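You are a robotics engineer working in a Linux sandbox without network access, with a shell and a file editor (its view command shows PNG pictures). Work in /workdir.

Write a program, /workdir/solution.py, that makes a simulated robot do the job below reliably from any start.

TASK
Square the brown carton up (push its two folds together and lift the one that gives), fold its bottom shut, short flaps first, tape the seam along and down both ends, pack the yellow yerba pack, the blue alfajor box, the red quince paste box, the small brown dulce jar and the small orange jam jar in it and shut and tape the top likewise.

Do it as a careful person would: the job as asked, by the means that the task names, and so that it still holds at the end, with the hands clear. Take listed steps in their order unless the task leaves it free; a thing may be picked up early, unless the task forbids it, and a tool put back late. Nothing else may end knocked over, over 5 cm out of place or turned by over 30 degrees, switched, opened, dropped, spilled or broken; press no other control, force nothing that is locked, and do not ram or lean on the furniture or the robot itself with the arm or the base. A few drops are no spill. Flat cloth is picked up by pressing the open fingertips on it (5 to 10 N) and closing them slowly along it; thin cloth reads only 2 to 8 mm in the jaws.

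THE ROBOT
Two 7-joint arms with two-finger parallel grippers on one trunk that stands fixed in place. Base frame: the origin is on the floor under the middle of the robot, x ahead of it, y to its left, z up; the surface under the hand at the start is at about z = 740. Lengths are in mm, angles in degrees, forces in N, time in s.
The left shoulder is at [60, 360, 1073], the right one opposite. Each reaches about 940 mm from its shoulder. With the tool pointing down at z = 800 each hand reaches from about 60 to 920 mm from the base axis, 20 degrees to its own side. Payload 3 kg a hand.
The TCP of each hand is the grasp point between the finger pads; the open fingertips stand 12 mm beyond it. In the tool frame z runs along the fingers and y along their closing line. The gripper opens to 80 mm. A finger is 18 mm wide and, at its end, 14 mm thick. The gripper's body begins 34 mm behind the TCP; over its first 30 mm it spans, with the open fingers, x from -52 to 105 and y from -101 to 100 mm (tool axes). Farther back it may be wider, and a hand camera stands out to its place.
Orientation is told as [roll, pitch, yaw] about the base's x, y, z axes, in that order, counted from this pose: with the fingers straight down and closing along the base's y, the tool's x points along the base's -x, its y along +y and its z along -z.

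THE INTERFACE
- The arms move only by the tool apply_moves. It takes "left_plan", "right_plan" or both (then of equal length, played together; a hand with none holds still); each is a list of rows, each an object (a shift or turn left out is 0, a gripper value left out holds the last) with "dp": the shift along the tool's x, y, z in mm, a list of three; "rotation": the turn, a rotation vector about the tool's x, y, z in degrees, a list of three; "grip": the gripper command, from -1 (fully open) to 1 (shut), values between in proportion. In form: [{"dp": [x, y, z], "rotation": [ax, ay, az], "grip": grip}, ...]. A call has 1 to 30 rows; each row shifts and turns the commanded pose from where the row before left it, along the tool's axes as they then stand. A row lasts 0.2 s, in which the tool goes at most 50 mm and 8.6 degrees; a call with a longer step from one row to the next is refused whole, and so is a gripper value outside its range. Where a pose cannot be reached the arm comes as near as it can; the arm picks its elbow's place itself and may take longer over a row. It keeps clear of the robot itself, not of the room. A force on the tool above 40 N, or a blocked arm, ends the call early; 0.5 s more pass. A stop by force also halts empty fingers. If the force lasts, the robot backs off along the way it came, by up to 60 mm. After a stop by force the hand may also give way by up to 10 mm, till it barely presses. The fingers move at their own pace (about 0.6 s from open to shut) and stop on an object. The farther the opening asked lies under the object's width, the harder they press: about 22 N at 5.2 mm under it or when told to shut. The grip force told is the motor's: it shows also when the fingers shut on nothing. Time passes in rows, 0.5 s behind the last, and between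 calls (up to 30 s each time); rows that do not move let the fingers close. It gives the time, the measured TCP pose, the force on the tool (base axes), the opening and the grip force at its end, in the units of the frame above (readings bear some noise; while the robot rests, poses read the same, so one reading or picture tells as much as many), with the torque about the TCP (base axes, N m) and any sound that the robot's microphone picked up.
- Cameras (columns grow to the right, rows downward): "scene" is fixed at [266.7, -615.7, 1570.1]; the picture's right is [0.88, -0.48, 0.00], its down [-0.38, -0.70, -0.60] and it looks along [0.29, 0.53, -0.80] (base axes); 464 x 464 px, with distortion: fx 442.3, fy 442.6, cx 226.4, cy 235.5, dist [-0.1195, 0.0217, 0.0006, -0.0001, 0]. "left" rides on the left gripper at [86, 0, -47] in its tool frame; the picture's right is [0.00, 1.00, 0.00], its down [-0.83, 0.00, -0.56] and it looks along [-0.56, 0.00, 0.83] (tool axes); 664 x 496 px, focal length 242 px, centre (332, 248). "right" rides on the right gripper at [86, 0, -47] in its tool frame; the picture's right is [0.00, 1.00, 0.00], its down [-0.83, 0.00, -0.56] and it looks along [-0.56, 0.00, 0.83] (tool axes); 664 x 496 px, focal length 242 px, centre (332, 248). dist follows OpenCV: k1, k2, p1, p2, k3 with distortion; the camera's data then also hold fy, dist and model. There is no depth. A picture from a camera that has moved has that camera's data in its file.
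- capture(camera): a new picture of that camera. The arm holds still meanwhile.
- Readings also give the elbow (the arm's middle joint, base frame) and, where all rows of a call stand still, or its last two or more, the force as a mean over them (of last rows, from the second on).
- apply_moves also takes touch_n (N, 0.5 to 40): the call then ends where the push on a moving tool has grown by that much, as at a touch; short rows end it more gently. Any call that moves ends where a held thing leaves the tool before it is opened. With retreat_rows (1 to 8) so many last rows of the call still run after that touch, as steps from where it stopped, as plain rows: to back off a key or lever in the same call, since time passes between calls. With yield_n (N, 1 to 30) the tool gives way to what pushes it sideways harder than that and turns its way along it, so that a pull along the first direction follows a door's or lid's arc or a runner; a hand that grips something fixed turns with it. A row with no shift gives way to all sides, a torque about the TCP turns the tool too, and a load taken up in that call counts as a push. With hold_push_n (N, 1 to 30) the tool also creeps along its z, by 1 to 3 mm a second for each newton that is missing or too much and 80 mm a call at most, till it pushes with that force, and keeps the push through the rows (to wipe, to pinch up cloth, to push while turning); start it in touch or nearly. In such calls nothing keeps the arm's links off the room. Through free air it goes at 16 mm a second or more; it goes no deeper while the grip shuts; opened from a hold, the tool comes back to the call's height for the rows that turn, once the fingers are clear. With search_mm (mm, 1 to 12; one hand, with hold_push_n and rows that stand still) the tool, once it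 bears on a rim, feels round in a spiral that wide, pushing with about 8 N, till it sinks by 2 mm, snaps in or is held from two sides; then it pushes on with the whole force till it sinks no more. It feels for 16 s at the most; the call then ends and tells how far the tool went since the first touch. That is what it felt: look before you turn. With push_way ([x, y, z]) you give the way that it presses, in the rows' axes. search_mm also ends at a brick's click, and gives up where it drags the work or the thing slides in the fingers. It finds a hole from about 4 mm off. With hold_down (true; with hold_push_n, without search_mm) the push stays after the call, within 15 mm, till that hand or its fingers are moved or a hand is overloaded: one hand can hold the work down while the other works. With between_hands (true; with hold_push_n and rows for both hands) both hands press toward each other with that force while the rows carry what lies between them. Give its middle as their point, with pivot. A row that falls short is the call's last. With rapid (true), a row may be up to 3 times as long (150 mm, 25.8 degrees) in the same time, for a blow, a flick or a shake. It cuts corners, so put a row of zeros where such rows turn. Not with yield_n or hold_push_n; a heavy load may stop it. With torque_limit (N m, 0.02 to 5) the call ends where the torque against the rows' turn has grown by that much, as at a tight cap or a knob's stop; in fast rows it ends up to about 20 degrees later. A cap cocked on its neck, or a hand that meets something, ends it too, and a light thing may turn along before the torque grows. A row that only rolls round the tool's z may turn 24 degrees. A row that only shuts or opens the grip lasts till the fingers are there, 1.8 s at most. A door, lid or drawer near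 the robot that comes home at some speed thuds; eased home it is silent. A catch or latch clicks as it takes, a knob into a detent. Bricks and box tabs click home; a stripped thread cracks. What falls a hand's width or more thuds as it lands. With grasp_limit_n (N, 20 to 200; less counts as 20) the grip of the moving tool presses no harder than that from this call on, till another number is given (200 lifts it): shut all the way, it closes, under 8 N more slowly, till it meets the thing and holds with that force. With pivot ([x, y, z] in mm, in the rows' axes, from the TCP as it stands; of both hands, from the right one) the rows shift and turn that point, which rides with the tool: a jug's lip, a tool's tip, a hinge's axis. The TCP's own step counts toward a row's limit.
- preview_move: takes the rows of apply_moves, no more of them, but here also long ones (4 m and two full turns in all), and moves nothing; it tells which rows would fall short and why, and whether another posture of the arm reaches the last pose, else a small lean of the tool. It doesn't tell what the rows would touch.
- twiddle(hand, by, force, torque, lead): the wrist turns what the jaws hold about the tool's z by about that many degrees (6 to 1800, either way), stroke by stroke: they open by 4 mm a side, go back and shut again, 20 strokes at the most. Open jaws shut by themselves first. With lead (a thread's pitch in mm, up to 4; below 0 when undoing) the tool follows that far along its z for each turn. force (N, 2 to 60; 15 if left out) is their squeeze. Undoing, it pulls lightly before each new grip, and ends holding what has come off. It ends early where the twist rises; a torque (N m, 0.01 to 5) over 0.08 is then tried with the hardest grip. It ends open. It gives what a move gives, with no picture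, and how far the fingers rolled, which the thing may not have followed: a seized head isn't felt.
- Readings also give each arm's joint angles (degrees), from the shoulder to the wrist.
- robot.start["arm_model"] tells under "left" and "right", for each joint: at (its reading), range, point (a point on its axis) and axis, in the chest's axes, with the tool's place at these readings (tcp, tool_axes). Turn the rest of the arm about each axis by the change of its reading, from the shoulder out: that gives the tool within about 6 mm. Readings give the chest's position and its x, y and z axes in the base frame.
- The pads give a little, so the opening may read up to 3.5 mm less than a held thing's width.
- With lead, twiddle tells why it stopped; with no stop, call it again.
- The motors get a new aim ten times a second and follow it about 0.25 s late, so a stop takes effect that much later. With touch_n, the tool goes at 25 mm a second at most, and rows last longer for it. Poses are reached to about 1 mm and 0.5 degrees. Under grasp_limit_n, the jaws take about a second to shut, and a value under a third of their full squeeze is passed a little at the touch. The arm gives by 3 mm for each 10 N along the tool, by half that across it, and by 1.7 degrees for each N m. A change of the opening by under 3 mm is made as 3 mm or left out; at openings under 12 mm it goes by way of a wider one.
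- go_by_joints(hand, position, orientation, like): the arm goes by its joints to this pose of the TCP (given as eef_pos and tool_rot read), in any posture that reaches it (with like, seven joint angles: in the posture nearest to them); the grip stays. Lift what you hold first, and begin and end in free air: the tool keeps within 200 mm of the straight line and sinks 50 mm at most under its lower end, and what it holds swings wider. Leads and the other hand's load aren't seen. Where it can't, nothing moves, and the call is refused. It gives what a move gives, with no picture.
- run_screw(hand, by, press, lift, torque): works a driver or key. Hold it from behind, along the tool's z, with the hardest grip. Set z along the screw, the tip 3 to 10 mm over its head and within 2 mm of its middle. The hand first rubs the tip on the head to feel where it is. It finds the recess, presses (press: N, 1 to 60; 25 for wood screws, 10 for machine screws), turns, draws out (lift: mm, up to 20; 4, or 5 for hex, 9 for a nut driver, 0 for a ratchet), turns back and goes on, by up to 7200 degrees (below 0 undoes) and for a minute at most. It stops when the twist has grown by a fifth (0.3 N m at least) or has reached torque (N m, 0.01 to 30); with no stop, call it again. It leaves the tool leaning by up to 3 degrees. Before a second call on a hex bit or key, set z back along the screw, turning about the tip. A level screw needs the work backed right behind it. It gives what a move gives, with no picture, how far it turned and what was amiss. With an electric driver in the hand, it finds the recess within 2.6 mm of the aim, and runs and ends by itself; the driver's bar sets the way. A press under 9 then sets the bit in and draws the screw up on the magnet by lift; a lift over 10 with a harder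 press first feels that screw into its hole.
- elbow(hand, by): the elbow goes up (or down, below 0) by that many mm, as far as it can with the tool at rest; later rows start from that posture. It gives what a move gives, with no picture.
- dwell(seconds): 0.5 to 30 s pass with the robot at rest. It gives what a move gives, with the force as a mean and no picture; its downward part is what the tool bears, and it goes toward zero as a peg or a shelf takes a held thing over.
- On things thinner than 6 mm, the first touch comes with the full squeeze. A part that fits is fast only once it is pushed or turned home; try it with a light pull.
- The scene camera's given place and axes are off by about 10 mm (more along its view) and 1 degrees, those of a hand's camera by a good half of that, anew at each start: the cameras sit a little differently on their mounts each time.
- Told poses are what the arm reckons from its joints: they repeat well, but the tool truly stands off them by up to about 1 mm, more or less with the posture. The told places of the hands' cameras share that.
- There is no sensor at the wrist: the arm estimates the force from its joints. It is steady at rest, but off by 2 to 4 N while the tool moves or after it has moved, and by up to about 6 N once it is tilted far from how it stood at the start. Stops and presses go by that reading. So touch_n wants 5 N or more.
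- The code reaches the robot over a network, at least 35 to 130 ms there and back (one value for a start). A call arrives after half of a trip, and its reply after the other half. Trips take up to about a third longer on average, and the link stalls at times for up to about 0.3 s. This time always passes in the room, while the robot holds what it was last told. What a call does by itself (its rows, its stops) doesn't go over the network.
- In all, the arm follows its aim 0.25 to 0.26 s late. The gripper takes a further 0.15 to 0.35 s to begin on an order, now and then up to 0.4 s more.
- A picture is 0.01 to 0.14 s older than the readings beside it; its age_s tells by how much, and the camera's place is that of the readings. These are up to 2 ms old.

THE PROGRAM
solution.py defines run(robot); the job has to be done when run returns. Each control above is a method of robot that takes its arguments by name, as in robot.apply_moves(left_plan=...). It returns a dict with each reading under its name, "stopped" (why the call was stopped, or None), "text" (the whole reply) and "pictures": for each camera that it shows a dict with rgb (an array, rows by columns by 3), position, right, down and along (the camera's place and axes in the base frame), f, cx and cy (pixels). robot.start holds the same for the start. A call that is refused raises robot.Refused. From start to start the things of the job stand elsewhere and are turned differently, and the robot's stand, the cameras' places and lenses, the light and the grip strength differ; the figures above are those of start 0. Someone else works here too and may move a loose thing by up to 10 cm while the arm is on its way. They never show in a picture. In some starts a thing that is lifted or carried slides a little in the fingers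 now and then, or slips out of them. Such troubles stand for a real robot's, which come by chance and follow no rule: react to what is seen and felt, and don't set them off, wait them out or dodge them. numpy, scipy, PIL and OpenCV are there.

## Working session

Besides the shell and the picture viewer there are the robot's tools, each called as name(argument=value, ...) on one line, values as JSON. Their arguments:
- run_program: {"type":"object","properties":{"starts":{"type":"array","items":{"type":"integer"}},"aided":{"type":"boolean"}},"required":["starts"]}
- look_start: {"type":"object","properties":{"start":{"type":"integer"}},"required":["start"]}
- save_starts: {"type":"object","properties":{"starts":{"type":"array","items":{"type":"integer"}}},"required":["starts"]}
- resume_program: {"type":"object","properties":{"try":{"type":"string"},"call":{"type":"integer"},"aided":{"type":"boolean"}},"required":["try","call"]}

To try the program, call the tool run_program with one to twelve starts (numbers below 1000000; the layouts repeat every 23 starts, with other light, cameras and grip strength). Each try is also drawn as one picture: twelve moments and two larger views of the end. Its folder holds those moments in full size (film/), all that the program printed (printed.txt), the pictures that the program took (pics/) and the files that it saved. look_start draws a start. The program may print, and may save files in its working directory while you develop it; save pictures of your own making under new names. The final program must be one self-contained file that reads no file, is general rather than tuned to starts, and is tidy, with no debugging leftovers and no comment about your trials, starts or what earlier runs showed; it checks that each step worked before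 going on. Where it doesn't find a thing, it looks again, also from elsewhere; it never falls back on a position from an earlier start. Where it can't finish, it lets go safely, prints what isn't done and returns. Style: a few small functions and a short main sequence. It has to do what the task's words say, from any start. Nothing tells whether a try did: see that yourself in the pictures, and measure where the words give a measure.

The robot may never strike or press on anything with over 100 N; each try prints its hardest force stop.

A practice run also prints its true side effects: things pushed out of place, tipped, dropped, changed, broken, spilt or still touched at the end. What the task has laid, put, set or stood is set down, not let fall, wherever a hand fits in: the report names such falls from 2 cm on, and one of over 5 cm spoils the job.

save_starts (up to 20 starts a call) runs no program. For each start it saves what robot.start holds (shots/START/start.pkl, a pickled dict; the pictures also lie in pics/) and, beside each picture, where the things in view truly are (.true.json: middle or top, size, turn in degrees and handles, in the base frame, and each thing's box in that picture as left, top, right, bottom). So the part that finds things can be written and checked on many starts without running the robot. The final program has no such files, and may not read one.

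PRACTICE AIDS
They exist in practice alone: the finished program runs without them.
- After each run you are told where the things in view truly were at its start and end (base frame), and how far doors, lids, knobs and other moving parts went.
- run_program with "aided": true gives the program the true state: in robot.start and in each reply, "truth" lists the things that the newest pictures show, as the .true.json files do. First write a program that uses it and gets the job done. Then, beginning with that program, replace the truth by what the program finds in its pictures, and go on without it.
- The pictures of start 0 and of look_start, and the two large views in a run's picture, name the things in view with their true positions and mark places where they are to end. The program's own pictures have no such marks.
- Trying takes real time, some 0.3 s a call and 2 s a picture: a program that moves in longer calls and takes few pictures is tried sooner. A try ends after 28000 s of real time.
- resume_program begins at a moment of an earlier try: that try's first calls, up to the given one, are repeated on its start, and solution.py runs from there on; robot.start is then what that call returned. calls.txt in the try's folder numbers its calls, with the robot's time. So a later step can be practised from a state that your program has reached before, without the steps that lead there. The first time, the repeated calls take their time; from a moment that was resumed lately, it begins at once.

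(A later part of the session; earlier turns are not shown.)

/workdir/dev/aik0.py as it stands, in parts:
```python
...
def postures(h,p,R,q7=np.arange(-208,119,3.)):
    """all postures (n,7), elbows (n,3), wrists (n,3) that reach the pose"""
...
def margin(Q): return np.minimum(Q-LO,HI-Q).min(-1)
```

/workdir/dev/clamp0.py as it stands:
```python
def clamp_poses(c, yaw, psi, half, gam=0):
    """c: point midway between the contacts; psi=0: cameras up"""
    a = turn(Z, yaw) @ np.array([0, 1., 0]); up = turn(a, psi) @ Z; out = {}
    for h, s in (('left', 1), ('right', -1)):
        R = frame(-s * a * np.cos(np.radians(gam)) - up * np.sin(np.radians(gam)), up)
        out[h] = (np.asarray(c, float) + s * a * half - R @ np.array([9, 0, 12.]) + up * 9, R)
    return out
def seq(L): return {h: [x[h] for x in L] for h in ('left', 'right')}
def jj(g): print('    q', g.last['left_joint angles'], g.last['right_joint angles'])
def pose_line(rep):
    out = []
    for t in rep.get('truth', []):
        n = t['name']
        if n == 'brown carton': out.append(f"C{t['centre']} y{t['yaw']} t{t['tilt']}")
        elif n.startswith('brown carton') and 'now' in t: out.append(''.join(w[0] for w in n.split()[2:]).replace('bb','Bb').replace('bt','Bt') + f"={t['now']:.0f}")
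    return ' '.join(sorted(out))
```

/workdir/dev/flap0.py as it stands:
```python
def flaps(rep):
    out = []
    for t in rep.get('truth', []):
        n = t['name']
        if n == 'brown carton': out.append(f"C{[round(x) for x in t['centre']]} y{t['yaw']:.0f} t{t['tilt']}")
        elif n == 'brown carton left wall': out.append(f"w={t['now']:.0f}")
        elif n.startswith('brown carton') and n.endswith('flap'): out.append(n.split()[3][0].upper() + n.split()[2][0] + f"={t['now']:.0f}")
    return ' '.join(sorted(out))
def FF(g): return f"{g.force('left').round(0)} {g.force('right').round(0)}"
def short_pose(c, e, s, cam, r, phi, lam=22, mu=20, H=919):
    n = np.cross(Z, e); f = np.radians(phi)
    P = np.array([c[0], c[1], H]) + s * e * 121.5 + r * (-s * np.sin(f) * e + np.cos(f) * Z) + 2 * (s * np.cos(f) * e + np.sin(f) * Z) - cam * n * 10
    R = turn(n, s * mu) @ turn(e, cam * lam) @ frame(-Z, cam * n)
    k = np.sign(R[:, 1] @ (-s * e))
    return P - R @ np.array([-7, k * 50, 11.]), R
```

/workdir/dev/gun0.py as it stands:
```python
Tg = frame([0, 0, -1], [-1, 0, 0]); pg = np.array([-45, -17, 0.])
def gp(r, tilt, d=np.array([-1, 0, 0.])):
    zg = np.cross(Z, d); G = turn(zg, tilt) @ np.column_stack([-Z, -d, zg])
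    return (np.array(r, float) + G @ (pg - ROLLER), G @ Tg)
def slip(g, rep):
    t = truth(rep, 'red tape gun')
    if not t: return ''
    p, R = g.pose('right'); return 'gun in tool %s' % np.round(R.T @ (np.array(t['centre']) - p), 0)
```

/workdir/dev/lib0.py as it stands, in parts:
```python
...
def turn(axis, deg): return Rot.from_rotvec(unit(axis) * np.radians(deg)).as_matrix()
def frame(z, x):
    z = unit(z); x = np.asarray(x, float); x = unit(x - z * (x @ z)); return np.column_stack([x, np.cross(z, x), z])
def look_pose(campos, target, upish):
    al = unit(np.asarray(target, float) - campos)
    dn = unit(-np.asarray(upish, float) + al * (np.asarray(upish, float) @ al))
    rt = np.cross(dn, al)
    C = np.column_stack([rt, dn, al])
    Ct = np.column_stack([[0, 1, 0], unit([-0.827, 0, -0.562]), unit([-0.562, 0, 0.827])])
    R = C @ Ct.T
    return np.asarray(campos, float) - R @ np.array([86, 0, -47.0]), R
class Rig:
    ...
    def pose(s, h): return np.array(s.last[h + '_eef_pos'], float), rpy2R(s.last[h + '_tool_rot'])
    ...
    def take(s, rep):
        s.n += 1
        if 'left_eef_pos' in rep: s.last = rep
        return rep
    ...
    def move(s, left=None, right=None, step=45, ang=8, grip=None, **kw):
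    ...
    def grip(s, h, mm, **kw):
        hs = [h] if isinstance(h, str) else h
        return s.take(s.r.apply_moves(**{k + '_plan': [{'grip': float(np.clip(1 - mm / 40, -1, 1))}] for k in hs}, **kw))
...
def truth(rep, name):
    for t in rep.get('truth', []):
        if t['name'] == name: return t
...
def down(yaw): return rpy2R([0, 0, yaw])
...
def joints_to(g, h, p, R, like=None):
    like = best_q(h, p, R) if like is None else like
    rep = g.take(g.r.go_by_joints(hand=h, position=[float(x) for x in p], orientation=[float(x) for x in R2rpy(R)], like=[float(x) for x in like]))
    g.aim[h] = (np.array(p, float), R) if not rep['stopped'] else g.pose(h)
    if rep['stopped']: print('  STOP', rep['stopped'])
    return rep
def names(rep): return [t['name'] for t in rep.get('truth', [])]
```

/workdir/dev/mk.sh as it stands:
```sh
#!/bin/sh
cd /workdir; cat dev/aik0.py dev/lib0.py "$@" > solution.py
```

View /workdir/dev/a.png

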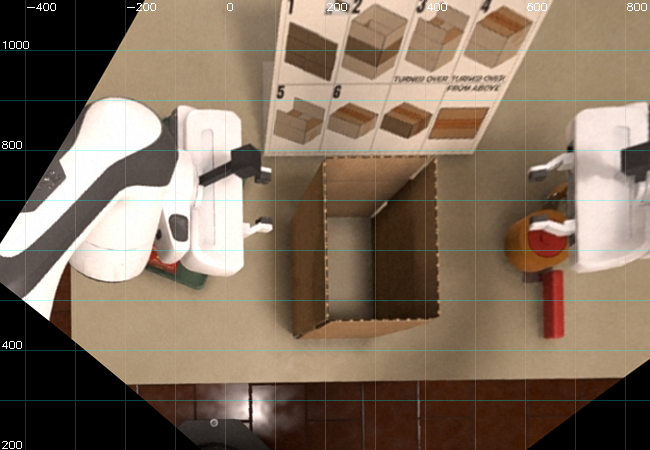

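```bash
cd /workdir; cat > dev/e14.py <<'EOF'
def run(robot):
    g = Rig(robot)
    c0 = np.array([541, -191, 0.]); c1 = np.array([490, -190, 0.])
    def at(f, z): 
        T = turn(Z, 50 + 25 * f); return (c0 + (c1 - c0) * f + T @ np.array([0, 81, z]), T @ down(0))
    g.move(left=[at(0, 1030), at(0, 985)], step=25); g.grip('left', 0)
    rep = g.move(left=[at(f, 986) for f in np.linspace(0, 1, 8)], step=15); print(FF(g), flaps(rep))
    g.grip('left', 30); g.move(left=at(1, 1080))
    rep = robot.capture(camera='left'); print(flaps(rep))
    e = turn(Z, 75) @ np.array([1, 0, 0.])
    def both(r, phi, dz=0, **k): return {h: (lambda p, R: (p + Z * dz, R))(*short_pose(c1, e, s, 1, r, phi, lam=0, mu=30)) for h, s in (('left', 1), ('right', -1))}
    g.move(**both(60, -30, 120), grip=-1)
    g.move(**both(60, -30), step=25); jj(g); print(FF(g))
    robot.capture(camera='scene')
    for phi in (0, 15, 30, 50, 70, 90):
        rep = g.move(**both(55 if phi < 40 else 48, phi), step=7); print(phi, FF(g), flaps(rep))
    robot.capture(camera='scene')
    rep = g.move(**seq([both(48, p) for p in (70, 50, 30, 10)]), step=7); print('back', FF(g), flaps(rep))
    rep = g.move(**seq([both(48, p) for p in (30, 50, 70, 90)] + [both(47, 105)]), step=7); print(105, FF(g), flaps(rep))
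    rep = g.move(**both(45, 120), step=5); print(120, FF(g), flaps(rep))
    rep = g.move(**seq([both(48, p) for p in (100, 70, 50, 30)] + [both(58, 30, 100)]), step=10); print('back', FF(g), flaps(rep))
    print(flaps(robot.dwell(seconds=10)))
    print(flaps(robot.capture(camera='scene')))
EOF
dev/mk.sh dev/clamp0.py dev/flap0.py dev/e14.py
```

```text
(no output)
```

resume_program(try="runs/023_start2", call=65, aided=true)

```text
start 2: the program ran to its end; ended at 140 s after 22 calls; force stops 0; side effects: none; picture: runs/024_start2/film.png
truly, at the start (base frame, mm): brown carton middle [560.0, -235.0, 742.0], turned -90.0 degrees; yellow yerba pack middle [721.0, 64.0, 775.0], turned -112.0 degrees; brown carton inside top [515.0, -235.0, 823.0], turned -90.0 degrees; blue alfajor box middle [806.0, 29.0, 771.0], turned -112.0 degrees; red quince paste box middle [596.0, 115.0, 767.0], turned -112.0 degrees; small brown dulce jar middle [671.0, 140.0, 779.0], turned -112.0 degrees; small orange jam jar middle [632.0, 44.0, 779.0], turned -112.0 degrees; brown carton front bottom flap middle [469.0, -235.0, 742.0], turned to 0.0 degrees (shut 90.0, open 0.0); brown carton left bottom flap middle [473.0, -195.0, 748.0], turned to 0.0 degrees (shut 90.0, open 0.0); brown carton back bottom flap middle [469.0, -395.0, 751.0], turned to 0.0 degrees (shut 90.0, open 0.0); brown carton left wall middle [560.0, -195.0, 748.0], turned to 2.0 degrees (shut 90.0, open 0.0); brown carton back wall middle [560.0, -395.0, 751.0], turned to 178.0 degrees (shut 90.0, open 0.0); brown carton front top flap middle [651.0, -235.0, 742.0], turned to 0.0 degrees (shut 90.0, open 0.0); brown carton left top flap middle [647.0, -195.0, 748.0], turned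 to 0.0 degrees (shut 90.0, open 0.0); brown carton back top flap middle [651.0, -395.0, 751.0], turned to 0.0 degrees (shut 90.0, open 0.0); green parts tray middle [709.0, 69.0, 746.0], turned -112.0 degrees
truly, at the end (base frame, mm): brown carton middle [411.0, -165.0, 871.0], turned -105.0 degrees; yellow yerba pack middle [721.0, 64.0, 775.0], turned -112.0 degrees; brown carton inside top [490.0, -186.0, 916.0], turned -105.0 degrees; blue alfajor box middle [806.0, 29.0, 771.0], turned -112.0 degrees; red quince paste box middle [596.0, 115.0, 767.0], turned -112.0 degrees; small brown dulce jar middle [671.0, 140.0, 779.0], turned -112.0 degrees; brown carton left bottom flap middle [511.0, -106.0, 935.0], turned to 65.1 degrees (shut 90.0, open 0.0); brown carton right bottom flap middle [468.0, -270.0, 935.0], turned to 66.3 degrees (shut 90.0, open 0.0); brown carton left wall middle [522.0, -71.0, 871.0], turned to 88.3 degrees (shut 90.0, open 0.0); brown carton right wall middle [458.0, -306.0, 871.0], turned to 88.3 degrees (shut 90.0, open 0.0); brown carton back bottom flap middle [568.0, -212.0, 963.0], turned to 0.0 degrees (shut 90.0, open 0.0); brown carton front bottom flap middle [411.0, -165.0, 963.0], turned to -0.3 degrees (shut 90.0, open 0.0); brown carton back wall middle [568.0, -212.0, 871.0], turned to 91.7 degrees (shut 90.0, open 0.0); brown carton left top flap middle [522.0, -71.0, 784.0], turned to 0.1 degrees (shut 90.0, open 0.0); brown carton right top flap middle [458.0, -306.0, 784.0], turned to 0.4 degrees (shut 90.0, open 0.0); brown carton back top flap middle [568.0, -212.0, 780.0], turned to 0.4 degrees (shut 90.0, open 0.0)
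truly, parts that move: brown carton front bottom flap turns from 90 (shut) to 0 (open) degrees: 0 at the start, -0.4 to 0.2 on the way, -0.3 at the end; brown carton left bottom flap turns from 90 (shut) to 0 (open) degrees: 0 at the start, 0 to 126.6 on the way, 65.1 at the end; brown carton back bottom flap turns from 90 (shut) to 0 (open) degrees: 0 at the start, 0 to 0 on the way, 0 at the end; brown carton left wall turns from 90 (shut) to 0 (open) degrees: 2 at the start, 2 to 90.1 on the way, 88.3 at the end; brown carton back wall turns from 90 (shut) to 0 (open) degrees: 178 at the start, 89.9 to 178 on the way, 91.7 at the end; brown carton front top flap turns from 90 (shut) to 0 (open) degrees: 0 at the start, 0 to 1.7 on the way, 1.2 at the end; brown carton left top flap turns from 90 (shut) to 0 (open) degrees: 0 at the start, 0 to 0.1 on the way, 0.1 at the end; brown carton back top flap turns from 90 (shut) to 0 (open) degrees: 0 at the start, 0 to 0.6 on the way, 0.4 at the end
[-0.  0.  2.] [-0. -0. -1.] Bb=0 Bf=-0 Bl=0 Br=1 C[412, -170, 872] y-105 t90 Tf=1 Tl=0 w=79
Bb=0 Bf=-0 Bl=0 Br=1 C[411, -170, 871] y-105 t90 Tb=1 Tf=1 Tl=0 Tr=0 w=80
    q [73.8, 22.0, -46.7, 117.5, 59.0, 55.4, -23.8] [1.6, -17.0, -15.1, 157.4, 38.2, 44.4, -26.8]
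[-1.  1.  0.] [0. 2. 2.]
0 [ 0.  3. -1.] [-1. -3. -0.] Bb=0 Bf=-0 Bl=6 Br=5 C[414, -156, 872] y-105 t90 Tb=1 Tf=1 Tl=0 Tr=0 w=81
15 [1. 5. 2.] [-2. -7.  0.] Bb=0 Bf=-0 Bl=18 Br=16 C[411, -164, 873] y-105 t90 Tb=1 Tf=1 Tl=0 Tr=0 w=88
30 [2. 6. 1.] [-2. -7.  0.] Bb=0 Bf=-0 Bl=33 Br=32 C[411, -165, 874] y-105 t90 Tb=1 Tf=1 Tl=0 Tr=0 w=88
50 [0. 0. 6.] [ 0. -2.  8.] Bb=0 Bf=-0 Bl=50 Br=48 C[411, -165, 871] y-105 t90 Tb=0 Tf=2 Tl=0 Tr=0 w=88
70 [-3.  2.  7.] [ 0. -2.  9.] Bb=0 Bf=-0 Bl=70 Br=68 C[410, -165, 871] y-105 t90 Tb=0 Tf=2 Tl=0 Tr=0 w=88
90 [-2.  1.  6.] [ 0. -2.  7.] Bb=0 Bf=-0 Bl=93 Br=94 C[410, -165, 871] y-105 t90 Tb=0 Tf=2 Tl=0 Tr=0 w=88
back [ 1.  0. -2.] [-0.  2.  0.] Bb=0 Bf=-0 Bl=47 Br=48 C[411, -165, 871] y-105 t90 Tb=0 Tl=0 Tr=0 w=88
105 [ 0. -2.  6.] [-0. -2.  5.] Bb=0 Bf=-0 Bl=110 Br=112 C[411, -165, 871] y-105 t90 Tb=0 Tl=0 Tr=0 w=88
120 [ 0. -3.  6.] [1. 3. 6.] Bb=0 Bf=-0 Bl=127 Br=129 C[411, -165, 871] y-105 t90 Tb=0 Tl=0 Tr=0 w=88
back [ 1.  0. -0.] [-1.  1. -1.] Bb=0 Bf=-0 Bl=65 Br=66 C[411, -165, 871] y-105 t90 Tb=0 Tl=0 Tr=0 w=88
Bb=0 Bf=-0 Bl=65 Br=66 C[411, -165, 871] y-105 t90 Tb=0 Tl=0 Tr=0 w=88
Bb=0 Bf=-0 Bl=65 Br=66 C[411, -165, 871] y-105 t90 Tb=0 Tf=1 Tl=0 Tr=0 w=88
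```

```bash
cd /workdir; cat >> dev/flap0.py <<'EOF'
def long_pose(c, e, s, r, phi, mu=30, H=923, along=0):
    n = np.cross(Z, e) * s; f = np.radians(phi)
    P = np.array([c[0], c[1], H]) + e * along + n * 81.75 + r * (-np.sin(f) * n + np.cos(f) * Z) + 2 * (np.cos(f) * n + np.sin(f) * Z)
    R = turn(np.cross(Z, n), mu) @ frame(-Z, n)
    k = np.clip((phi - 30) / 60, 0, 1)
    return P - R @ np.array([-9 + 16 * k, 0, 11.]), R
EOF
cat > dev/t.py <<'EOF'
exec(open('/workdir/dev/aik0.py').read()); exec(open('/workdir/dev/lib0.py').read()); exec(open('/workdir/dev/flap0.py').read())
for x in (420,500,580,660):
 for yaw in (0,20,45,60,75,90):
  c1 = np.array([x, -190, 0.]); e = turn(Z, yaw) @ np.array([1, 0, 0.]); o=[]
  for fn in (lambda s,phi: short_pose(c1,e,s,1,50,phi,0,30), lambda s,phi: long_pose(c1,e,s,50,phi)):
   for h, s in (('left', 1), ('right', -1)):
    m=[]
    for phi in (-25, 50, 100):
        p,R = fn(s,phi); Q,E,W = postures(h,p,R); m.append(margin(Q).max() if len(Q) else -1)
    o.append(int(min(m)))
  print(x,yaw,o,end=' | ')
 print()
EOF
python3 dev/t.py; tail -1 runs/024_start2/calls.txt
```

```text
420 0 [-1, 5, 42, 18] | 420 20 [43, -1, 36, 26] | 420 45 [67, 5, 35, 37] | 420 60 [61, 1, 38, 40] | 420 75 [46, 8, 44, 43] | 420 90 [33, 18, 50, 46] | 
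500 0 [-1, 11, 54, 32] | 500 20 [-1, 8, 45, 41] | 500 45 [56, 9, 43, 50] | 500 60 [65, 9, 45, 53] | 500 75 [59, 22, 49, 58] | 500 90 [46, 33, 54, 58] | 
580 0 [-1, 14, 64, 47] | 580 20 [-1, 19, 57, 56] | 580 45 [-1, 11, 53, 65] | 580 60 [54, 23, 53, 62] | 580 75 [63, 36, 55, 55] | 580 90 [59, 47, 57, 48] | 
660 0 [-1, 18, 53, 63] | 660 20 [-1, 18, 57, 70] | 660 45 [-1, 25, 55, 52] | 660 60 [-1, 36, 57, -1] | 660 75 [50, 51, 57, -1] | 660 90 [59, 63, 54, -1] | 
87 140.1 s capture
```

```bash
cd /workdir; cat > dev/e15.py <<'EOF'
def run(robot):
    g = Rig(robot)
    c1 = np.array([490, -188, 0.]); e = turn(Z, 75) @ np.array([1, 0, 0.])
    def both(r, phi, dz=0, **k): return {h: (lambda p, R: (p + Z * dz, R))(*long_pose(c1, e, s, r, phi)) for h, s in (('left', 1), ('right', -1))}
    g.move(left=(g.pose('left')[0] + [0, 150, 50], None), right=(g.pose('right')[0] + [60, -150, 80], None), grip=-0.5)
    P = both(60, -25, 130)
    for h in ('right', 'left'): joints_to(g, h, *P[h])
    g.move(**both(60, -25), step=25); jj(g); print(FF(g))
    robot.capture(camera='scene')
    for phi in (0, 15, 30, 50, 70, 85, 90, 94):
        rep = g.move(**both(55 if phi < 40 else 48, phi), step=7); print(phi, FF(g), flaps(rep))
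    robot.capture(camera='scene'); jj(g)
    rep = g.move(**seq([both(48, p) for p in (70, 50, 30)]), step=7); print('back', FF(g), flaps(rep))
    rep = g.move(**seq([both(48, p) for p in (50, 70, 94)]), step=7); print(94, FF(g), flaps(rep))
    for i in range(2): rep = g.take(robot.dwell(seconds=15)); print('dwell', FF(g), flaps(rep))
    rep = g.move(**seq([both(48, p) for p in (70, 50, 30)] + [both(58, 20, 100)]), step=10); print('back', FF(g), flaps(rep))
    print(flaps(robot.dwell(seconds=10)))
    print(flaps(robot.capture(camera='scene')))
EOF
dev/mk.sh dev/clamp0.py dev/flap0.py dev/e15.py
```

```text
(no output)
```

resume_program(try="runs/024_start2", call=87, aided=true)

```text
start 2: the program ran to its end; ended at 208 s after 21 calls; force stops 9, the hardest at 57 N; side effects: encomienda back bottom is still touched; encomienda front bottom is still touched; picture: runs/025_start2/film.png
truly, at the start (base frame, mm): brown carton middle [560.0, -235.0, 742.0], turned -90.0 degrees; yellow yerba pack middle [721.0, 64.0, 775.0], turned -112.0 degrees; brown carton inside top [515.0, -235.0, 823.0], turned -90.0 degrees; blue alfajor box middle [806.0, 29.0, 771.0], turned -112.0 degrees; red quince paste box middle [596.0, 115.0, 767.0], turned -112.0 degrees; small brown dulce jar middle [671.0, 140.0, 779.0], turned -112.0 degrees; small orange jam jar middle [632.0, 44.0, 779.0], turned -112.0 degrees; brown carton front bottom flap middle [469.0, -235.0, 742.0], turned to 0.0 degrees (shut 90.0, open 0.0); brown carton left bottom flap middle [473.0, -195.0, 748.0], turned to 0.0 degrees (shut 90.0, open 0.0); brown carton back bottom flap middle [469.0, -395.0, 751.0], turned to 0.0 degrees (shut 90.0, open 0.0); brown carton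 left wall middle [560.0, -195.0, 748.0], turned to 2.0 degrees (shut 90.0, open 0.0); brown carton back wall middle [560.0, -395.0, 751.0], turned to 178.0 degrees (shut 90.0, open 0.0); brown carton front top flap middle [651.0, -235.0, 742.0], turned to 0.0 degrees (shut 90.0, open 0.0); brown carton left top flap middle [647.0, -195.0, 748.0], turned to 0.0 degrees (shut 90.0, open 0.0); brown carton back top flap middle [651.0, -395.0, 751.0], turned to 0.0 degrees (shut 90.0, open 0.0); green parts tray middle [709.0, 69.0, 746.0], turned -112.0 degrees
truly, at the end (base frame, mm): brown carton middle [412.0, -166.0, 871.0], turned -106.0 degrees; yellow yerba pack middle [721.0, 64.0, 775.0], turned -112.0 degrees; brown carton inside top [491.0, -188.0, 916.0], turned -106.0 degrees; blue alfajor box middle [806.0, 29.0, 771.0], turned -112.0 degrees; red quince paste box middle [596.0, 115.0, 767.0], turned -112.0 degrees; small brown dulce jar middle [671.0, 140.0, 779.0], turned -112.0 degrees; small orange jam jar middle [632.0, 44.0, 779.0], turned -112.0 degrees; brown carton back bottom flap middle [566.0, -210.0, 963.0], turned to 6.0 degrees (shut 90.0, open 0.0); brown carton front bottom flap middle [416.0, -167.0, 963.0], turned to 5.7 degrees (shut 90.0, open 0.0); brown carton back wall middle [570.0, -211.0, 872.0], turned to 90.1 degrees (shut 90.0, open 0.0); brown carton right bottom flap middle [468.0, -270.0, 935.0], turned to 66.3 degrees (shut 90.0, open 0.0); brown carton left bottom flap middle [514.0, -107.0, 935.0], turned to 65.2 degrees (shut 90.0, open 0.0); brown carton right wall middle [458.0, -306.0, 872.0], turned to 89.9 degrees (shut 90.0, open 0.0); brown carton front top flap middle [413.0, -166.0, 780.0], turned to 0.1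 degrees (shut 90.0, open 0.0); brown carton left wall middle [524.0, -71.0, 872.0], turned to 89.9 degrees (shut 90.0, open 0.0); brown carton back top flap middle [569.0, -211.0, 780.0], turned to 1.2 degrees (shut 90.0, open 0.0)
truly, parts that move: brown carton front bottom flap turns from 90 (shut) to 0 (open) degrees: 0 at the start, -0.4 to 6.2 on the way, 5.7 at the end; brown carton left bottom flap turns from 90 (shut) to 0 (open) degrees: 0 at the start, 0 to 126.6 on the way, 65.2 at the end; brown carton back bottom flap turns from 90 (shut) to 0 (open) degrees: 0 at the start, 0 to 6.2 on the way, 6 at the end; brown carton left wall turns from 90 (shut) to 0 (open) degrees: 2 at the start, 2 to 89.9 on the way, 89.9 at the end; brown carton back wall turns from 90 (shut) to 0 (open) degrees: 178 at the start, 90.1 to 178 on the way, 90.1 at the end; brown carton front top flap turns from 90 (shut) to 0 (open) degrees: 0 at the start, 0 to 1.2 on the way, 0.1 at the end; brown carton left top flap turns from 90 (shut) to 0 (open) degrees: 0 at the start, 0 to 0.1 on the way, 0.1 at the end; brown carton back top flap turns from 90 (shut) to 0 (open) degrees: 0 at the start, 0 to 1.2 on the way, 1.2 at the end
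66 C[412, -167, 871] y-106 t90 Tb=1 Tf=1 w=90
  STOP 11 stopped in row 4 (left hand): the force on the tool passed its limit at 52 N (the readings are from after the stop); the commanded pose is now the measured one
  short 11 left 66.7 2.5 [65.3, 16.9, -5.5, 119.5, -38.6, 29.0, 76.0]
  short 11 right 71.4 5.4 [2.8, 16.5, 9.0, 109.1, 9.3, 76.7, -156.3]
90 [-6.  1.  4.] [ 6. -2. -0.] Bb=6 Bf=6 Bl=65 Br=66 C[412, -167, 871] y-106 t90 Tb=1 Tf=0 w=90
  STOP 12 stopped in row 4 (right hand): the force on the tool passed its limit at 49 N (the readings are from after the stop); the commanded pose is now the measured one
  short 12 left 67.1 3.2 [64.9, 17.5, -5.0, 119.1, -37.9, 29.1, 75.3]
  short 12 right 72.8 6.0 [2.6, 16.4, 9.0, 109.8, 9.3, 75.5, -156.6]
94 [-5. -1.  3.] [ 7. -3.  2.] Bb=6 Bf=5 Bl=65 Br=66 C[413, -167, 871] y-106 t90 Tb=1 Tf=0 w=90
    q [64.9, 17.5, -5.0, 119.1, -37.9, 29.1, 75.3] [2.6, 16.4, 9.0, 109.8, 9.3, 75.5, -156.6]
  STOP 13 stopped in row 4 (left hand): the force on the tool passed its limit at 49 N (the readings are from after the stop); the commanded pose is now the measured one
  short 13 left 34.7 3.2 [64.8, 17.6, -4.9, 118.9, -37.9, 29.4, 75.2]
  short 13 right 24.2 6.0 [2.5, 16.3, 9.1, 109.7, 9.2, 75.7, -156.5]
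back [-5.  1.  2.] [ 6. -1.  0.] Bb=6 Bf=6 Bl=65 Br=66 C[413, -166, 871] y-106 t90 Tb=1 Tf=0 w=90
  STOP 14 stopped in row 4 (left hand): the force on the tool passed its limit at 49 N (the readings are from after the stop); the commanded pose is now the measured one
  short 14 left 67.4 2.6 [64.9, 17.1, -5.0, 119.2, -38.7, 29.5, 76.0]
  short 14 right 74.0 5.6 [2.4, 16.3, 9.3, 109.3, 9.2, 76.4, -156.5]
94 [-8.  1.  3.] [ 6. -3.  0.] Bb=6 Bf=6 Bl=65 Br=66 C[412, -166, 871] y-106 t90 Tb=1 Tf=0 w=90
dwell [-8.  1.  3.] [ 6. -2.  0.] Bb=6 Bf=6 Bl=65 Br=66 C[412, -166, 871] y-106 t90 Tb=1 Tf=0 w=90
dwell [-8.  1.  3.] [ 6. -3.  0.] Bb=6 Bf=6 Bl=65 Br=66 C[412, -166, 871] y-106 t90 Tb=1 Tf=0 w=90
  STOP 17 stopped in row 3 (left hand): the force on the tool passed its limit at 57 N (the readings are from after the stop); the commanded pose is now the measured one
  short 17 left 131.3 2.9 [64.6, 17.2, -4.7, 119.2, -38.4, 29.4, 75.7]
  short 17 right 108.0 5.8 [2.2, 16.1, 9.4, 109.5, 9.1, 76.2, -156.5]
back [-8.  2.  3.] [ 7. -3.  1.] Bb=6 Bf=6 Bl=65 Br=66 C[413, -166, 871] y-106 t90 Tb=1 Tf=0 w=90
Bb=6 Bf=6 Bl=65 Br=66 C[412, -166, 871] y-106 t90 Tb=1 Tf=0 w=90
Bb=6 Bf=6 Bl=65 Br=66 C[412, -166, 871] y-106 t90 Tb=1 Tf=0 w=90
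```

```bash
cd /workdir; cat > dev/e15.py <<'EOF'
def run(robot):
    g = Rig(robot)
    c1 = np.array([490, -188, 0.]); e = turn(Z, 75) @ np.array([1, 0, 0.])
    def both(r, phi, dz=0, mu=30): return {h: (lambda p, R: (p + Z * dz, R))(*short_pose(c1, e, s, 1, r, phi, lam=0, mu=mu)) for h, s in (('left', 1), ('right', -1))}
    def back(tag):
        rep = g.move(**seq([both(48, p) for p in (100, 70, 50, 35)]), step=10); print(tag, 'back', FF(g), flaps(rep))
    def fold():
        rep = g.move(**seq([both(48, p) for p in (50, 70, 90)] + [both(47, 105), both(45, 120)]), step=7); print(120, FF(g), flaps(rep))
    g.move(**both(48, 30), step=20)
    fold(); back('again')
    fold()
    for i in range(3): rep = g.take(robot.dwell(seconds=20)); print('dwell', FF(g), flaps(rep))
    back('held')
    print(flaps(robot.dwell(seconds=20)))
    fold()
    for phi, r, mu in ((130, 42, 25), (140, 38, 20), (150, 35, 15)):
        rep = g.move(**both(r, phi, mu=mu), step=4); print(phi, FF(g), flaps(rep))
        if rep['stopped']: break
    g.move(**both(45, 120), step=7)
    back('far')
EOF
dev/mk.sh dev/clamp0.py dev/flap0.py dev/e15.py
```

```text
(no output)
```

resume_program(try="runs/024_start2", call=87, aided=true)

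```text
start 2: the program ran to its end; ended at 246 s after 15 calls; force stops 0; side effects: none; picture: runs/026_start2/film.png
truly, at the start (base frame, mm): brown carton middle [560.0, -235.0, 742.0], turned -90.0 degrees; yellow yerba pack middle [721.0, 64.0, 775.0], turned -112.0 degrees; brown carton inside top [515.0, -235.0, 823.0], turned -90.0 degrees; blue alfajor box middle [806.0, 29.0, 771.0], turned -112.0 degrees; red quince paste box middle [596.0, 115.0, 767.0], turned -112.0 degrees; small brown dulce jar middle [671.0, 140.0, 779.0], turned -112.0 degrees; small orange jam jar middle [632.0, 44.0, 779.0], turned -112.0 degrees; brown carton front bottom flap middle [469.0, -235.0, 742.0], turned to 0.0 degrees (shut 90.0, open 0.0); brown carton left bottom flap middle [473.0, -195.0, 748.0], turned to 0.0 degrees (shut 90.0, open 0.0); brown carton back bottom flap middle [469.0, -395.0, 751.0], turned to 0.0 degrees (shut 90.0, open 0.0); brown carton left wall middle [560.0, -195.0, 748.0], turned to 2.0 degrees (shut 90.0, open 0.0); brown carton back wall middle [560.0, -395.0, 751.0], turned to 178.0 degrees (shut 90.0, open 0.0); brown carton front top flap middle [651.0, -235.0, 742.0], turned to 0.0 degrees (shut 90.0, open 0.0); brown carton left top flap middle [647.0, -195.0, 748.0], turned to 0.0 degrees (shut 90.0, open 0.0); brown carton back top flap middle [651.0, -395.0, 751.0], turned to 0.0 degrees (shut 90.0, open 0.0); green parts tray middle [709.0, 69.0, 746.0], turned -112.0 degrees
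truly, at the end (base frame, mm): brown carton middle [410.0, -166.0, 871.0], turned -104.0 degrees; yellow yerba pack middle [721.0, 64.0, 775.0], turned -112.0 degrees; brown carton inside top [489.0, -187.0, 916.0], turned -104.0 degrees; blue alfajor box middle [806.0, 29.0, 771.0], turned -112.0 degrees; red quince paste box middle [596.0, 115.0, 767.0], turned -112.0 degrees; small brown dulce jar middle [671.0, 140.0, 779.0], turned -112.0 degrees; small orange jam jar middle [632.0, 44.0, 779.0], turned -112.0 degrees; brown carton right bottom flap middle [469.0, -267.0, 918.0], turned to 90.0 degrees (shut 90.0, open 0.0); brown carton left bottom flap middle [508.0, -109.0, 919.0], turned to 89.5 degrees (shut 90.0, open 0.0); brown carton right wall middle [459.0, -306.0, 871.0], turned to 89.0 degrees (shut 90.0, open 0.0); brown carton left wall middle [519.0, -70.0, 871.0], turned to 89.0 degrees (shut 90.0, open 0.0); brown carton right top flap middle [458.0, -306.0, 784.0], turned to 0.4 degrees (shut 90.0, open 0.0); brown carton left top flap middle [519.0, -70.0, 784.0], turned to 0.1 degrees (shut 90.0, open 0.0); brown carton back bottom flap middle [568.0, -209.0, 963.0], turned to 0.0 degrees (shut 90.0, open 0.0); brown carton front bottom flap middle [409.0, -166.0, 963.0], turned to -0.3 degrees (shut 90.0, open 0.0); brown carton back wall middle [568.0, -209.0, 871.0], turned to 91.0 degrees (shut 90.0, open 0.0)
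truly, parts that move: brown carton front bottom flap turns from 90 (shut) to 0 (open) degrees: 0 at the start, -0.3 to 0 on the way, -0.3 at the end; brown carton left bottom flap turns from 90 (shut) to 0 (open) degrees: 0 at the start, 0 to 162 on the way, 89.5 at the end; brown carton back bottom flap turns from 90 (shut) to 0 (open) degrees: 0 at the start, 0 to 0 on the way, 0 at the end; brown carton left wall turns from 90 (shut) to 0 (open) degrees: 2 at the start, 2 to 89.4 on the way, 89 at the end; brown carton back wall turns from 90 (shut) to 0 (open) degrees: 178 at the start, 90.6 to 178 on the way, 91 at the end; brown carton front top flap turns from 90 (shut) to 0 (open) degrees: 0 at the start, 0 to 0 on the way, 0 at the end; brown carton left top flap turns from 90 (shut) to 0 (open) degrees: 0 at the start, 0 to 0.1 on the way, 0.1 at the end; brown carton back top flap turns from 90 (shut) to 0 (open) degrees: 0 at the start, 0 to 0 on the way, 0 at the end
120 [ 0. -2.  7.] [-0.  2.  7.] Bb=0 Bf=-0 Bl=129 Br=129 C[410, -165, 871] y-105 t90 Tl=0 Tr=0 w=88
again back [-1. -1. -1.] [ 0.  1. -1.] Bb=0 Bf=-0 Bl=69 Br=69 C[411, -165, 871] y-105 t90 Tl=0 Tr=0 w=88
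120 [-0. -2.  6.] [-1.  2.  6.] Bb=0 Bf=-0 Bl=128 Br=130 C[411, -164, 871] y-105 t90 Tl=0 Tr=0 w=88
dwell [-2. -2.  6.] [0. 2. 5.] Bb=0 Bf=-0 Bl=130 Br=130 C[411, -164, 871] y-105 t90 Tl=0 Tr=0 w=88
dwell [-2. -2.  6.] [0. 2. 5.] Bb=0 Bf=-0 Bl=130 Br=130 C[411, -164, 871] y-105 t90 Tl=0 Tr=0 w=88
dwell [-2. -2.  6.] [0. 2. 5.] Bb=0 Bf=-0 Bl=130 Br=130 C[411, -164, 871] y-105 t90 Tl=0 Tr=0 w=88
held back [0. 0. 0.] [0. 1. 0.] Bb=0 Bf=-0 Bl=78 Br=78 C[410, -164, 871] y-105 t90 Tl=0 Tr=0 w=88
Bb=0 Bf=-0 Bl=78 Br=78 C[410, -164, 871] y-105 t90 Tl=0 Tr=0 w=88
120 [ 0. -1.  5.] [-2.  2.  5.] Bb=0 Bf=-0 Bl=130 Br=130 C[411, -164, 871] y-105 t90 Tl=0 Tr=0 w=88
130 [-3. -5.  0.] [1. 5. 0.] Bb=0 Bf=-0 Bl=140 Br=141 C[410, -164, 871] y-105 t90 Tl=0 Tr=0 w=88
140 [-0. -2.  1.] [ 1.  5. -0.] Bb=0 Bf=-0 Bl=152 Br=152 C[409, -167, 871] y-104 t90 Tl=0 Tr=0 w=89
150 [-1. -5.  1.] [ 1.  6. -1.] Bb=0 Bf=-0 Bl=162 Br=164 C[410, -166, 872] y-104 t90 Tl=0 Tr=0 w=89
far back [-0. -1.  2.] [ 1.  1. -0.] Bb=0 Bf=-0 Bl=90 Br=90 C[410, -166, 871] y-104 t90 Tl=0 Tr=0 w=89
```

```bash
cd /workdir; tail -1 runs/026_start2/calls.txt; cat > dev/e15.py <<'EOF'
def run(robot):
    g = Rig(robot)
    c1 = np.array([489, -187, 0.]); e = turn(Z, 76) @ np.array([1, 0, 0.])
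    def both(r, phi, dz=0, **k): return {h: (lambda p, R: (p + Z * dz, R))(*long_pose(c1, e, s, r, phi)) for h, s in (('left', 1), ('right', -1))}
    g.move(left=(g.pose('left')[0] + [0, 40, 110], None), right=(g.pose('right')[0] + [0, -40, 110], None))
    g.move(left=(g.pose('left')[0] + [0, 120, 30], None), right=(g.pose('right')[0] + [60, -120, 50], None), grip=-0.5)
    P = both(60, -25, 130)
    for h in ('right', 'left'): joints_to(g, h, *P[h])
    g.move(**both(60, -25), step=25); jj(g); print(FF(g))
    robot.capture(camera='scene')
    for phi in (0, 15, 30, 50, 70, 85, 90, 94):
        rep = g.move(**both(55 if phi < 40 else 48, phi), step=7); print(phi, FF(g), flaps(rep))
        if rep['stopped']: return
    robot.capture(camera='scene'); jj(g)
    for i in range(1): rep = g.take(robot.dwell(seconds=20)); print('dwell', FF(g), flaps(rep))
    rep = g.move(**seq([both(48, p) for p in (70, 50, 30)] + [both(58, 20, 100)]), step=10); print('back', FF(g), flaps(rep))
    print(flaps(robot.capture(camera='scene')))
EOF
dev/mk.sh dev/clamp0.py dev/flap0.py dev/e15.py
```

```text
102 246.0 s apply_moves
```

resume_program(try="runs/026_start2", call=102, aided=true)

```text
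start 2: the program ran to its end; ended at 296 s after 18 calls; force stops 0; side effects: none; picture: runs/027_start2/film.png
truly, at the start (base frame, mm): brown carton middle [560.0, -235.0, 742.0], turned -90.0 degrees; yellow yerba pack middle [721.0, 64.0, 775.0], turned -112.0 degrees; brown carton inside top [515.0, -235.0, 823.0], turned -90.0 degrees; blue alfajor box middle [806.0, 29.0, 771.0], turned -112.0 degrees; red quince paste box middle [596.0, 115.0, 767.0], turned -112.0 degrees; small brown dulce jar middle [671.0, 140.0, 779.0], turned -112.0 degrees; small orange jam jar middle [632.0, 44.0, 779.0], turned -112.0 degrees; brown carton front bottom flap middle [469.0, -235.0, 742.0], turned to 0.0 degrees (shut 90.0, open 0.0); brown carton left bottom flap middle [473.0, -195.0, 748.0], turned to 0.0 degrees (shut 90.0, open 0.0); brown carton back bottom flap middle [469.0, -395.0, 751.0], turned to 0.0 degrees (shut 90.0, open 0.0); brown carton left wall middle [560.0, -195.0, 748.0], turned to 2.0 degrees (shut 90.0, open 0.0); brown carton back wall middle [560.0, -395.0, 751.0], turned to 178.0 degrees (shut 90.0, open 0.0); brown carton front top flap middle [651.0, -235.0, 742.0], turned to 0.0 degrees (shut 90.0, open 0.0); brown carton left top flap middle [647.0, -195.0, 748.0], turned to 0.0 degrees (shut 90.0, open 0.0); brown carton back top flap middle [651.0, -395.0, 751.0], turned to 0.0 degrees (shut 90.0, open 0.0); green parts tray middle [709.0, 69.0, 746.0], turned -112.0 degrees
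truly, at the end (base frame, mm): brown carton middle [410.0, -166.0, 871.0], turned -104.0 degrees; yellow yerba pack middle [721.0, 64.0, 775.0], turned -112.0 degrees; brown carton inside top [489.0, -186.0, 916.0], turned -104.0 degrees; blue alfajor box middle [806.0, 29.0, 771.0], turned -112.0 degrees; red quince paste box middle [596.0, 115.0, 767.0], turned -112.0 degrees; small brown dulce jar middle [671.0, 140.0, 779.0], turned -112.0 degrees; small orange jam jar middle [632.0, 44.0, 779.0], turned -112.0 degrees; brown carton back bottom flap middle [536.0, -201.0, 946.0], turned to 53.3 degrees (shut 90.0, open 0.0); brown carton front bottom flap middle [441.0, -174.0, 946.0], turned to 53.3 degrees (shut 90.0, open 0.0); brown carton left bottom flap middle [507.0, -109.0, 919.0], turned to 89.4 degrees (shut 90.0, open 0.0); brown carton right bottom flap middle [470.0, -267.0, 918.0], turned to 89.9 degrees (shut 90.0, open 0.0); brown carton back wall middle [567.0, -209.0, 871.0], turned to 91.4 degrees (shut 90.0, open 0.0); brown carton left wall middle [518.0, -69.0, 871.0], turned to 88.6 degrees (shut 90.0, open 0.0); brown carton right wall middle [459.0, -306.0, 871.0], turned to 88.6 degrees (shut 90.0, open 0.0); brown carton back top flap middle [567.0, -209.0, 780.0], turned to 0.8 degrees (shut 90.0, open 0.0); brown carton front top flap middle [411.0, -166.0, 780.0], turned to 1.4 degrees (shut 90.0, open 0.0)
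truly, parts that move: brown carton front bottom flap turns from 90 (shut) to 0 (open) degrees: 0 at the start, -0.3 to 90.3 on the way, 53.3 at the end; brown carton left bottom flap turns from 90 (shut) to 0 (open) degrees: 0 at the start, 0 to 162 on the way, 89.4 at the end; brown carton back bottom flap turns from 90 (shut) to 0 (open) degrees: 0 at the start, 0 to 90.3 on the way, 53.3 at the end; brown carton left wall turns from 90 (shut) to 0 (open) degrees: 2 at the start, 2 to 89.4 on the way, 88.6 at the end; brown carton back wall turns from 90 (shut) to 0 (open) degrees: 178 at the start, 90.6 to 178 on the way, 91.4 at the end; brown carton front top flap turns from 90 (shut) to 0 (open) degrees: 0 at the start, 0 to 1.6 on the way, 1.4 at the end; brown carton left top flap turns from 90 (shut) to 0 (open) degrees: 0 at the start, 0 to 0.1 on the way, 0.1 at the end; brown carton back top flap turns from 90 (shut) to 0 (open) degrees: 0 at the start, 0 to 1.4 on the way, 0.8 at the end
    q [8.8, 16.8, 55.1, 123.7, -60.5, 40.8, 92.1] [2.6, 25.0, 9.2, 95.8, 8.7, 86.8, -156.8]
[ 0. -1.  1.] [-0. -1.  1.]
0 [-3.  0.  1.] [ 3. -2. -0.] Bb=1 Bf=1 Bl=89 Br=90 C[410, -167, 871] y-104 t90 Tb=1 Tf=1 w=89
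15 [-9.  0.  5.] [ 7. -2.  2.] Bb=14 Bf=13 Bl=89 Br=90 C[410, -167, 871] y-104 t90 Tb=1 Tf=1 w=89
30 [-8.  2.  4.] [ 8. -2.  3.] Bb=28 Bf=28 Bl=89 Br=90 C[410, -166, 871] y-104 t90 Tb=1 Tf=1 w=89
50 [-3.  1. 11.] [ 3. -2.  7.] Bb=49 Bf=48 Bl=89 Br=90 C[411, -167, 871] y-104 t90 Tb=1 Tf=0 w=89
70 [-9.  4.  8.] [10. -4.  6.] Bb=67 Bf=67 Bl=89 Br=90 C[410, -167, 871] y-104 t90 Tb=1 Tf=1 w=89
85 [-6.  3.  8.] [ 4. -4.  7.] Bb=83 Bf=83 Bl=89 Br=90 C[409, -166, 871] y-104 t90 Tb=0 Tf=2 w=89
90 [-4. -0.  8.] [ 5. -1.  7.] Bb=87 Bf=86 Bl=90 Br=90 C[409, -166, 871] y-104 t90 Tb=0 Tf=1 w=89
94 [-2.  1.  8.] [ 3. -2.  9.] Bb=90 Bf=90 Bl=90 Br=90 C[410, -166, 871] y-104 t90 Tb=1 Tf=1 w=89
    q [13.8, 32.2, 46.4, 110.6, -70.8, 42.6, 90.7] [3.6, 15.2, 11.4, 117.6, 11.5, 74.0, -156.4]
dwell [-2.  1.  8.] [ 3. -2.  9.] Bb=90 Bf=90 Bl=90 Br=90 C[410, -166, 871] y-104 t90 Tb=1 Tf=1 w=89
back [-0.  0.  1.] [-0. -1. -0.] Bb=53 Bf=53 Bl=89 Br=90 C[410, -166, 871] y-104 t90 Tb=1 Tf=1 w=89
Bb=53 Bf=53 Bl=89 Br=90 C[410, -166, 871] y-104 t90 Tb=1 Tf=1 w=89
```

```bash
cd /workdir; cat > dev/e16.py <<'EOF'
def run(robot):
    g = Rig(robot)
    c0 = np.array([489, -187, 0.]); c1 = np.array([530, -190, 0.]); e = turn(Z, 32) @ np.array([1, 0, 0.])
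    def both(r, phi, dz=0, **k): return {h: (lambda p, R: (p + Z * dz, R))(*long_pose(c1, e, s, r, phi)) for h, s in (('left', 1), ('right', -1))}
    g.move(left=(g.pose('left')[0] + [0, 40, 110], None), right=(g.pose('right')[0] + [0, -40, 110], None))
    g.move(left=(g.pose('left')[0] + [0, 20, 30], None), right=(g.pose('right')[0] + [60, -200, 50], None), grip=0)
    def at(f, z): 
        T = turn(Z, 76 - 44 * f); return (c0 + (c1 - c0) * f + T @ np.array([0, 81, z]), T @ down(0))
    g.move(left=[at(0, 1080), at(0, 1030), at(0, 985)], step=25); g.grip('left', 0)
    rep = g.move(left=[at(f, 986) for f in np.linspace(0, 1, 12)], step=15); print(FF(g), flaps(rep))
    g.grip('left', 30); g.move(left=at(1, 1080))
    P = both(60, -25, 130)
    for h in ('left', 'right'): joints_to(g, h, *P[h])
    g.move(**both(60, -25), step=25, grip=-0.5)
    rep = g.move(**seq([both(55 if phi < 40 else 48, phi) for phi in (0, 15, 30, 50, 70, 85, 94)]), step=7); print(FF(g), flaps(rep))
    robot.dwell(seconds=10)
    rep = g.move(**seq([both(48, p) for p in (70, 50, 30)] + [both(58, 20, 100), both(120, -50, 100)]), step=15); print('back', FF(g), flaps(rep))
    joints_to(g, 'right', *look_pose(np.array([520, -560, 1020.]), [540, -560, 740], [-1, 0, 0]))
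    t = truth(robot.capture(camera='right'), 'red tape gun')
    c = np.array(t['centre']); G = turn(Z, t['yaw']); P = c + G @ pg; R = G @ Tg
    g.move(right=(P + Z * 60, R), grip=-0.3); g.move(right=(P, R), step=15); g.grip('right', 0)
    g.move(right=(P + Z * 300, R), step=30)
    RL = down(32); H = c1 - e * 70
    joints_to(g, 'left', H + Z * 1060, RL)
    g.move(left=(H + Z * 990, RL), grip=-0.25); rep = g.move(left=(H + Z * 934, RL), step=6); print(FF(g), flaps(rep))
    rep = g.move(left=(H + Z * 931, RL), step=6); print(FF(g), flaps(rep))
    joints_to(g, 'right', *gp(c1 + e * 160 + Z * 1000, 0, -e)); jj(g)
    rep = g.move(right=gp(c1 + e * 150 + Z * 878, 0, -e), step=20); print(FF(g), flaps(rep), slip(g, rep))
    robot.capture(camera='left'); robot.capture(camera='right'); rep = robot.capture(camera='scene'); print(names(rep))
EOF
dev/mk.sh dev/clamp0.py dev/flap0.py dev/gun0.py dev/e16.py
```

```text
(no output)
```

resume_program(try="runs/026_start2", call=102, aided=true)

```text
start 2: the program ran to its end; ended at 315 s after 28 calls; force stops 0; side effects: encomienda back bottom is still touched; encomienda front bottom is still touched; parcel gun is still touched; picture: runs/028_start2/film.png
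truly, at the start (base frame, mm): brown carton middle [560.0, -235.0, 742.0], turned -90.0 degrees; yellow yerba pack middle [721.0, 64.0, 775.0], turned -112.0 degrees; brown carton inside top [515.0, -235.0, 823.0], turned -90.0 degrees; blue alfajor box middle [806.0, 29.0, 771.0], turned -112.0 degrees; red quince paste box middle [596.0, 115.0, 767.0], turned -112.0 degrees; small brown dulce jar middle [671.0, 140.0, 779.0], turned -112.0 degrees; small orange jam jar middle [632.0, 44.0, 779.0], turned -112.0 degrees; brown carton front bottom flap middle [469.0, -235.0, 742.0], turned to 0.0 degrees (shut 90.0, open 0.0); brown carton left bottom flap middle [473.0, -195.0, 748.0], turned to 0.0 degrees (shut 90.0, open 0.0); brown carton back bottom flap middle [469.0, -395.0, 751.0], turned to 0.0 degrees (shut 90.0, open 0.0); brown carton left wall middle [560.0, -195.0, 748.0], turned to 2.0 degrees (shut 90.0, open 0.0); brown carton back wall middle [560.0, -395.0, 751.0], turned to 178.0 degrees (shut 90.0, open 0.0); brown carton front top flap middle [651.0, -235.0, 742.0], turned to 0.0 degrees (shut 90.0, open 0.0); brown carton left top flap middle [647.0, -195.0, 748.0], turned to 0.0 degrees (shut 90.0, open 0.0); brown carton back top flap middle [651.0, -395.0, 751.0], turned to 0.0 degrees (shut 90.0, open 0.0); green parts tray middle [709.0, 69.0, 746.0], turned -112.0 degrees
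truly, at the end (base frame, mm): brown carton middle [486.0, -120.0, 871.0], turned -148.0 degrees; yellow yerba pack middle [721.0, 64.0, 775.0], turned -112.0 degrees; brown carton inside top [529.0, -190.0, 916.0], turned -148.0 degrees; blue alfajor box middle [806.0, 29.0, 771.0], turned -112.0 degrees; red quince paste box middle [596.0, 115.0, 767.0], turned -112.0 degrees; small brown dulce jar middle [671.0, 140.0, 779.0], turned -112.0 degrees; small orange jam jar middle [632.0, 44.0, 779.0], turned -112.0 degrees; brown carton right bottom flap middle [459.0, -236.0, 918.0], turned to 90.0 degrees (shut 90.0, open 0.0); red tape gun middle [700.0, -83.0, 1019.0], turned -8.0 degrees; brown carton back bottom flap middle [546.0, -228.0, 922.0], turned to 89.6 degrees (shut 90.0, open 0.0); brown carton front bottom flap middle [508.0, -155.0, 922.0], turned to 90.0 degrees (shut 90.0, open 0.0); brown carton right wall middle [423.0, -256.0, 871.0], turned to 87.6 degrees (shut 90.0, open 0.0); brown carton back wall middle [567.0, -262.0, 871.0], turned to 92.4 degrees (shut 90.0, open 0.0); brown carton left bottom flap middle [595.0, -147.0, 918.0], turned to 89.7 degrees (shut 90.0, open 0.0); brown carton right top flap middle [423.0, -255.0, 784.0], turned to 0.4 degrees (shut 90.0, open 0.0); brown carton front top flap middle [487.0, -121.0, 780.0], turned to 1.4 degrees (shut 90.0, open 0.0)
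truly, parts that move: brown carton front bottom flap turns from 90 (shut) to 0 (open) degrees: 0 at the start, -0.7 to 90.3 on the way, 90 at the end; brown carton left bottom flap turns from 90 (shut) to 0 (open) degrees: 0 at the start, 0 to 90 on the way, 89.7 at the end; brown carton back bottom flap turns from 90 (shut) to 0 (open) degrees: 0 at the start, 0 to 90.3 on the way, 89.6 at the end; brown carton left wall turns from 90 (shut) to 0 (open) degrees: 2 at the start, 2 to 89 on the way, 87.6 at the end; brown carton back wall turns from 90 (shut) to 0 (open) degrees: 178 at the start, 91 to 178 on the way, 92.4 at the end; brown carton front top flap turns from 90 (shut) to 0 (open) degrees: 0 at the start, 0 to 2.5 on the way, 1.4 at the end; brown carton left top flap turns from 90 (shut) to 0 (open) degrees: 0 at the start, 0 to 0.1 on the way, 0.1 at the end; brown carton back top flap turns from 90 (shut) to 0 (open) degrees: 0 at the start, -0.7 to 0.9 on the way, 0.6 at the end
[-1.  1.  1.] [-1. -1.  0.] Bb=0 Bf=-1 Bl=89 Br=90 C[488, -122, 873] y-148 t90 Tf=1 Tl=0 w=88
[-4.  1.  7.] [ 3. -5. 11.] Bb=90 Bf=90 Bl=90 Br=90 C[485, -119, 871] y-148 t90 Tb=-1 Tf=2 w=88
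back [-2. -1.  0.] [-1. -0. -1.] Bb=53 Bf=53 Bl=90 Br=90 C[486, -120, 871] y-148 t90 Tb=0 Tf=2 w=88
[ 2. -0. 10.] [ 0.  0. -3.] Bb=87 Bf=87 Bl=90 Br=90 C[486, -120, 871] y-148 t90 Tb=1 Tr=0
[ 2. -1. 11.] [ 0.  0. -3.] Bb=89 Bf=90 Bl=90 Br=90 C[486, -120, 871] y-148 t90 Tb=1 Tr=0
solution.py:216: UserWarning: Gimbal lock detected. Setting third angle to zero since it is not possible to uniquely determine all angles.
  joints_to(g, 'right', *gp(c1 + e * 160 + Z * 1000, 0, -e)); jj(g)
    q [64.9, 38.2, -12.8, 83.9, 9.3, 58.6, 82.0] [-8.8, 47.6, 24.4, 60.3, 66.4, 108.7, 74.4]
[ 1. -1. 11.] [ 0. -2. -2.] Bb=90 Bf=90 Bl=90 Br=90 C[486, -120, 871] y-148 t90 Tb=1 Tr=0 gun in tool [-45.  17.   1.]
['brown carton', 'yellow yerba pack', 'brown carton inside', 'blue alfajor box', 'red quince paste box', 'small brown dulce jar', 'small orange jam jar', 'brown carton right bottom flap', 'red tape gun', 'brown carton back bottom flap', 'brown carton front bottom flap', 'brown carton right wall', 'brown carton back wall', 'brown carton left bottom flap', 'brown carton right top flap', 'brown carton front top flap']
```

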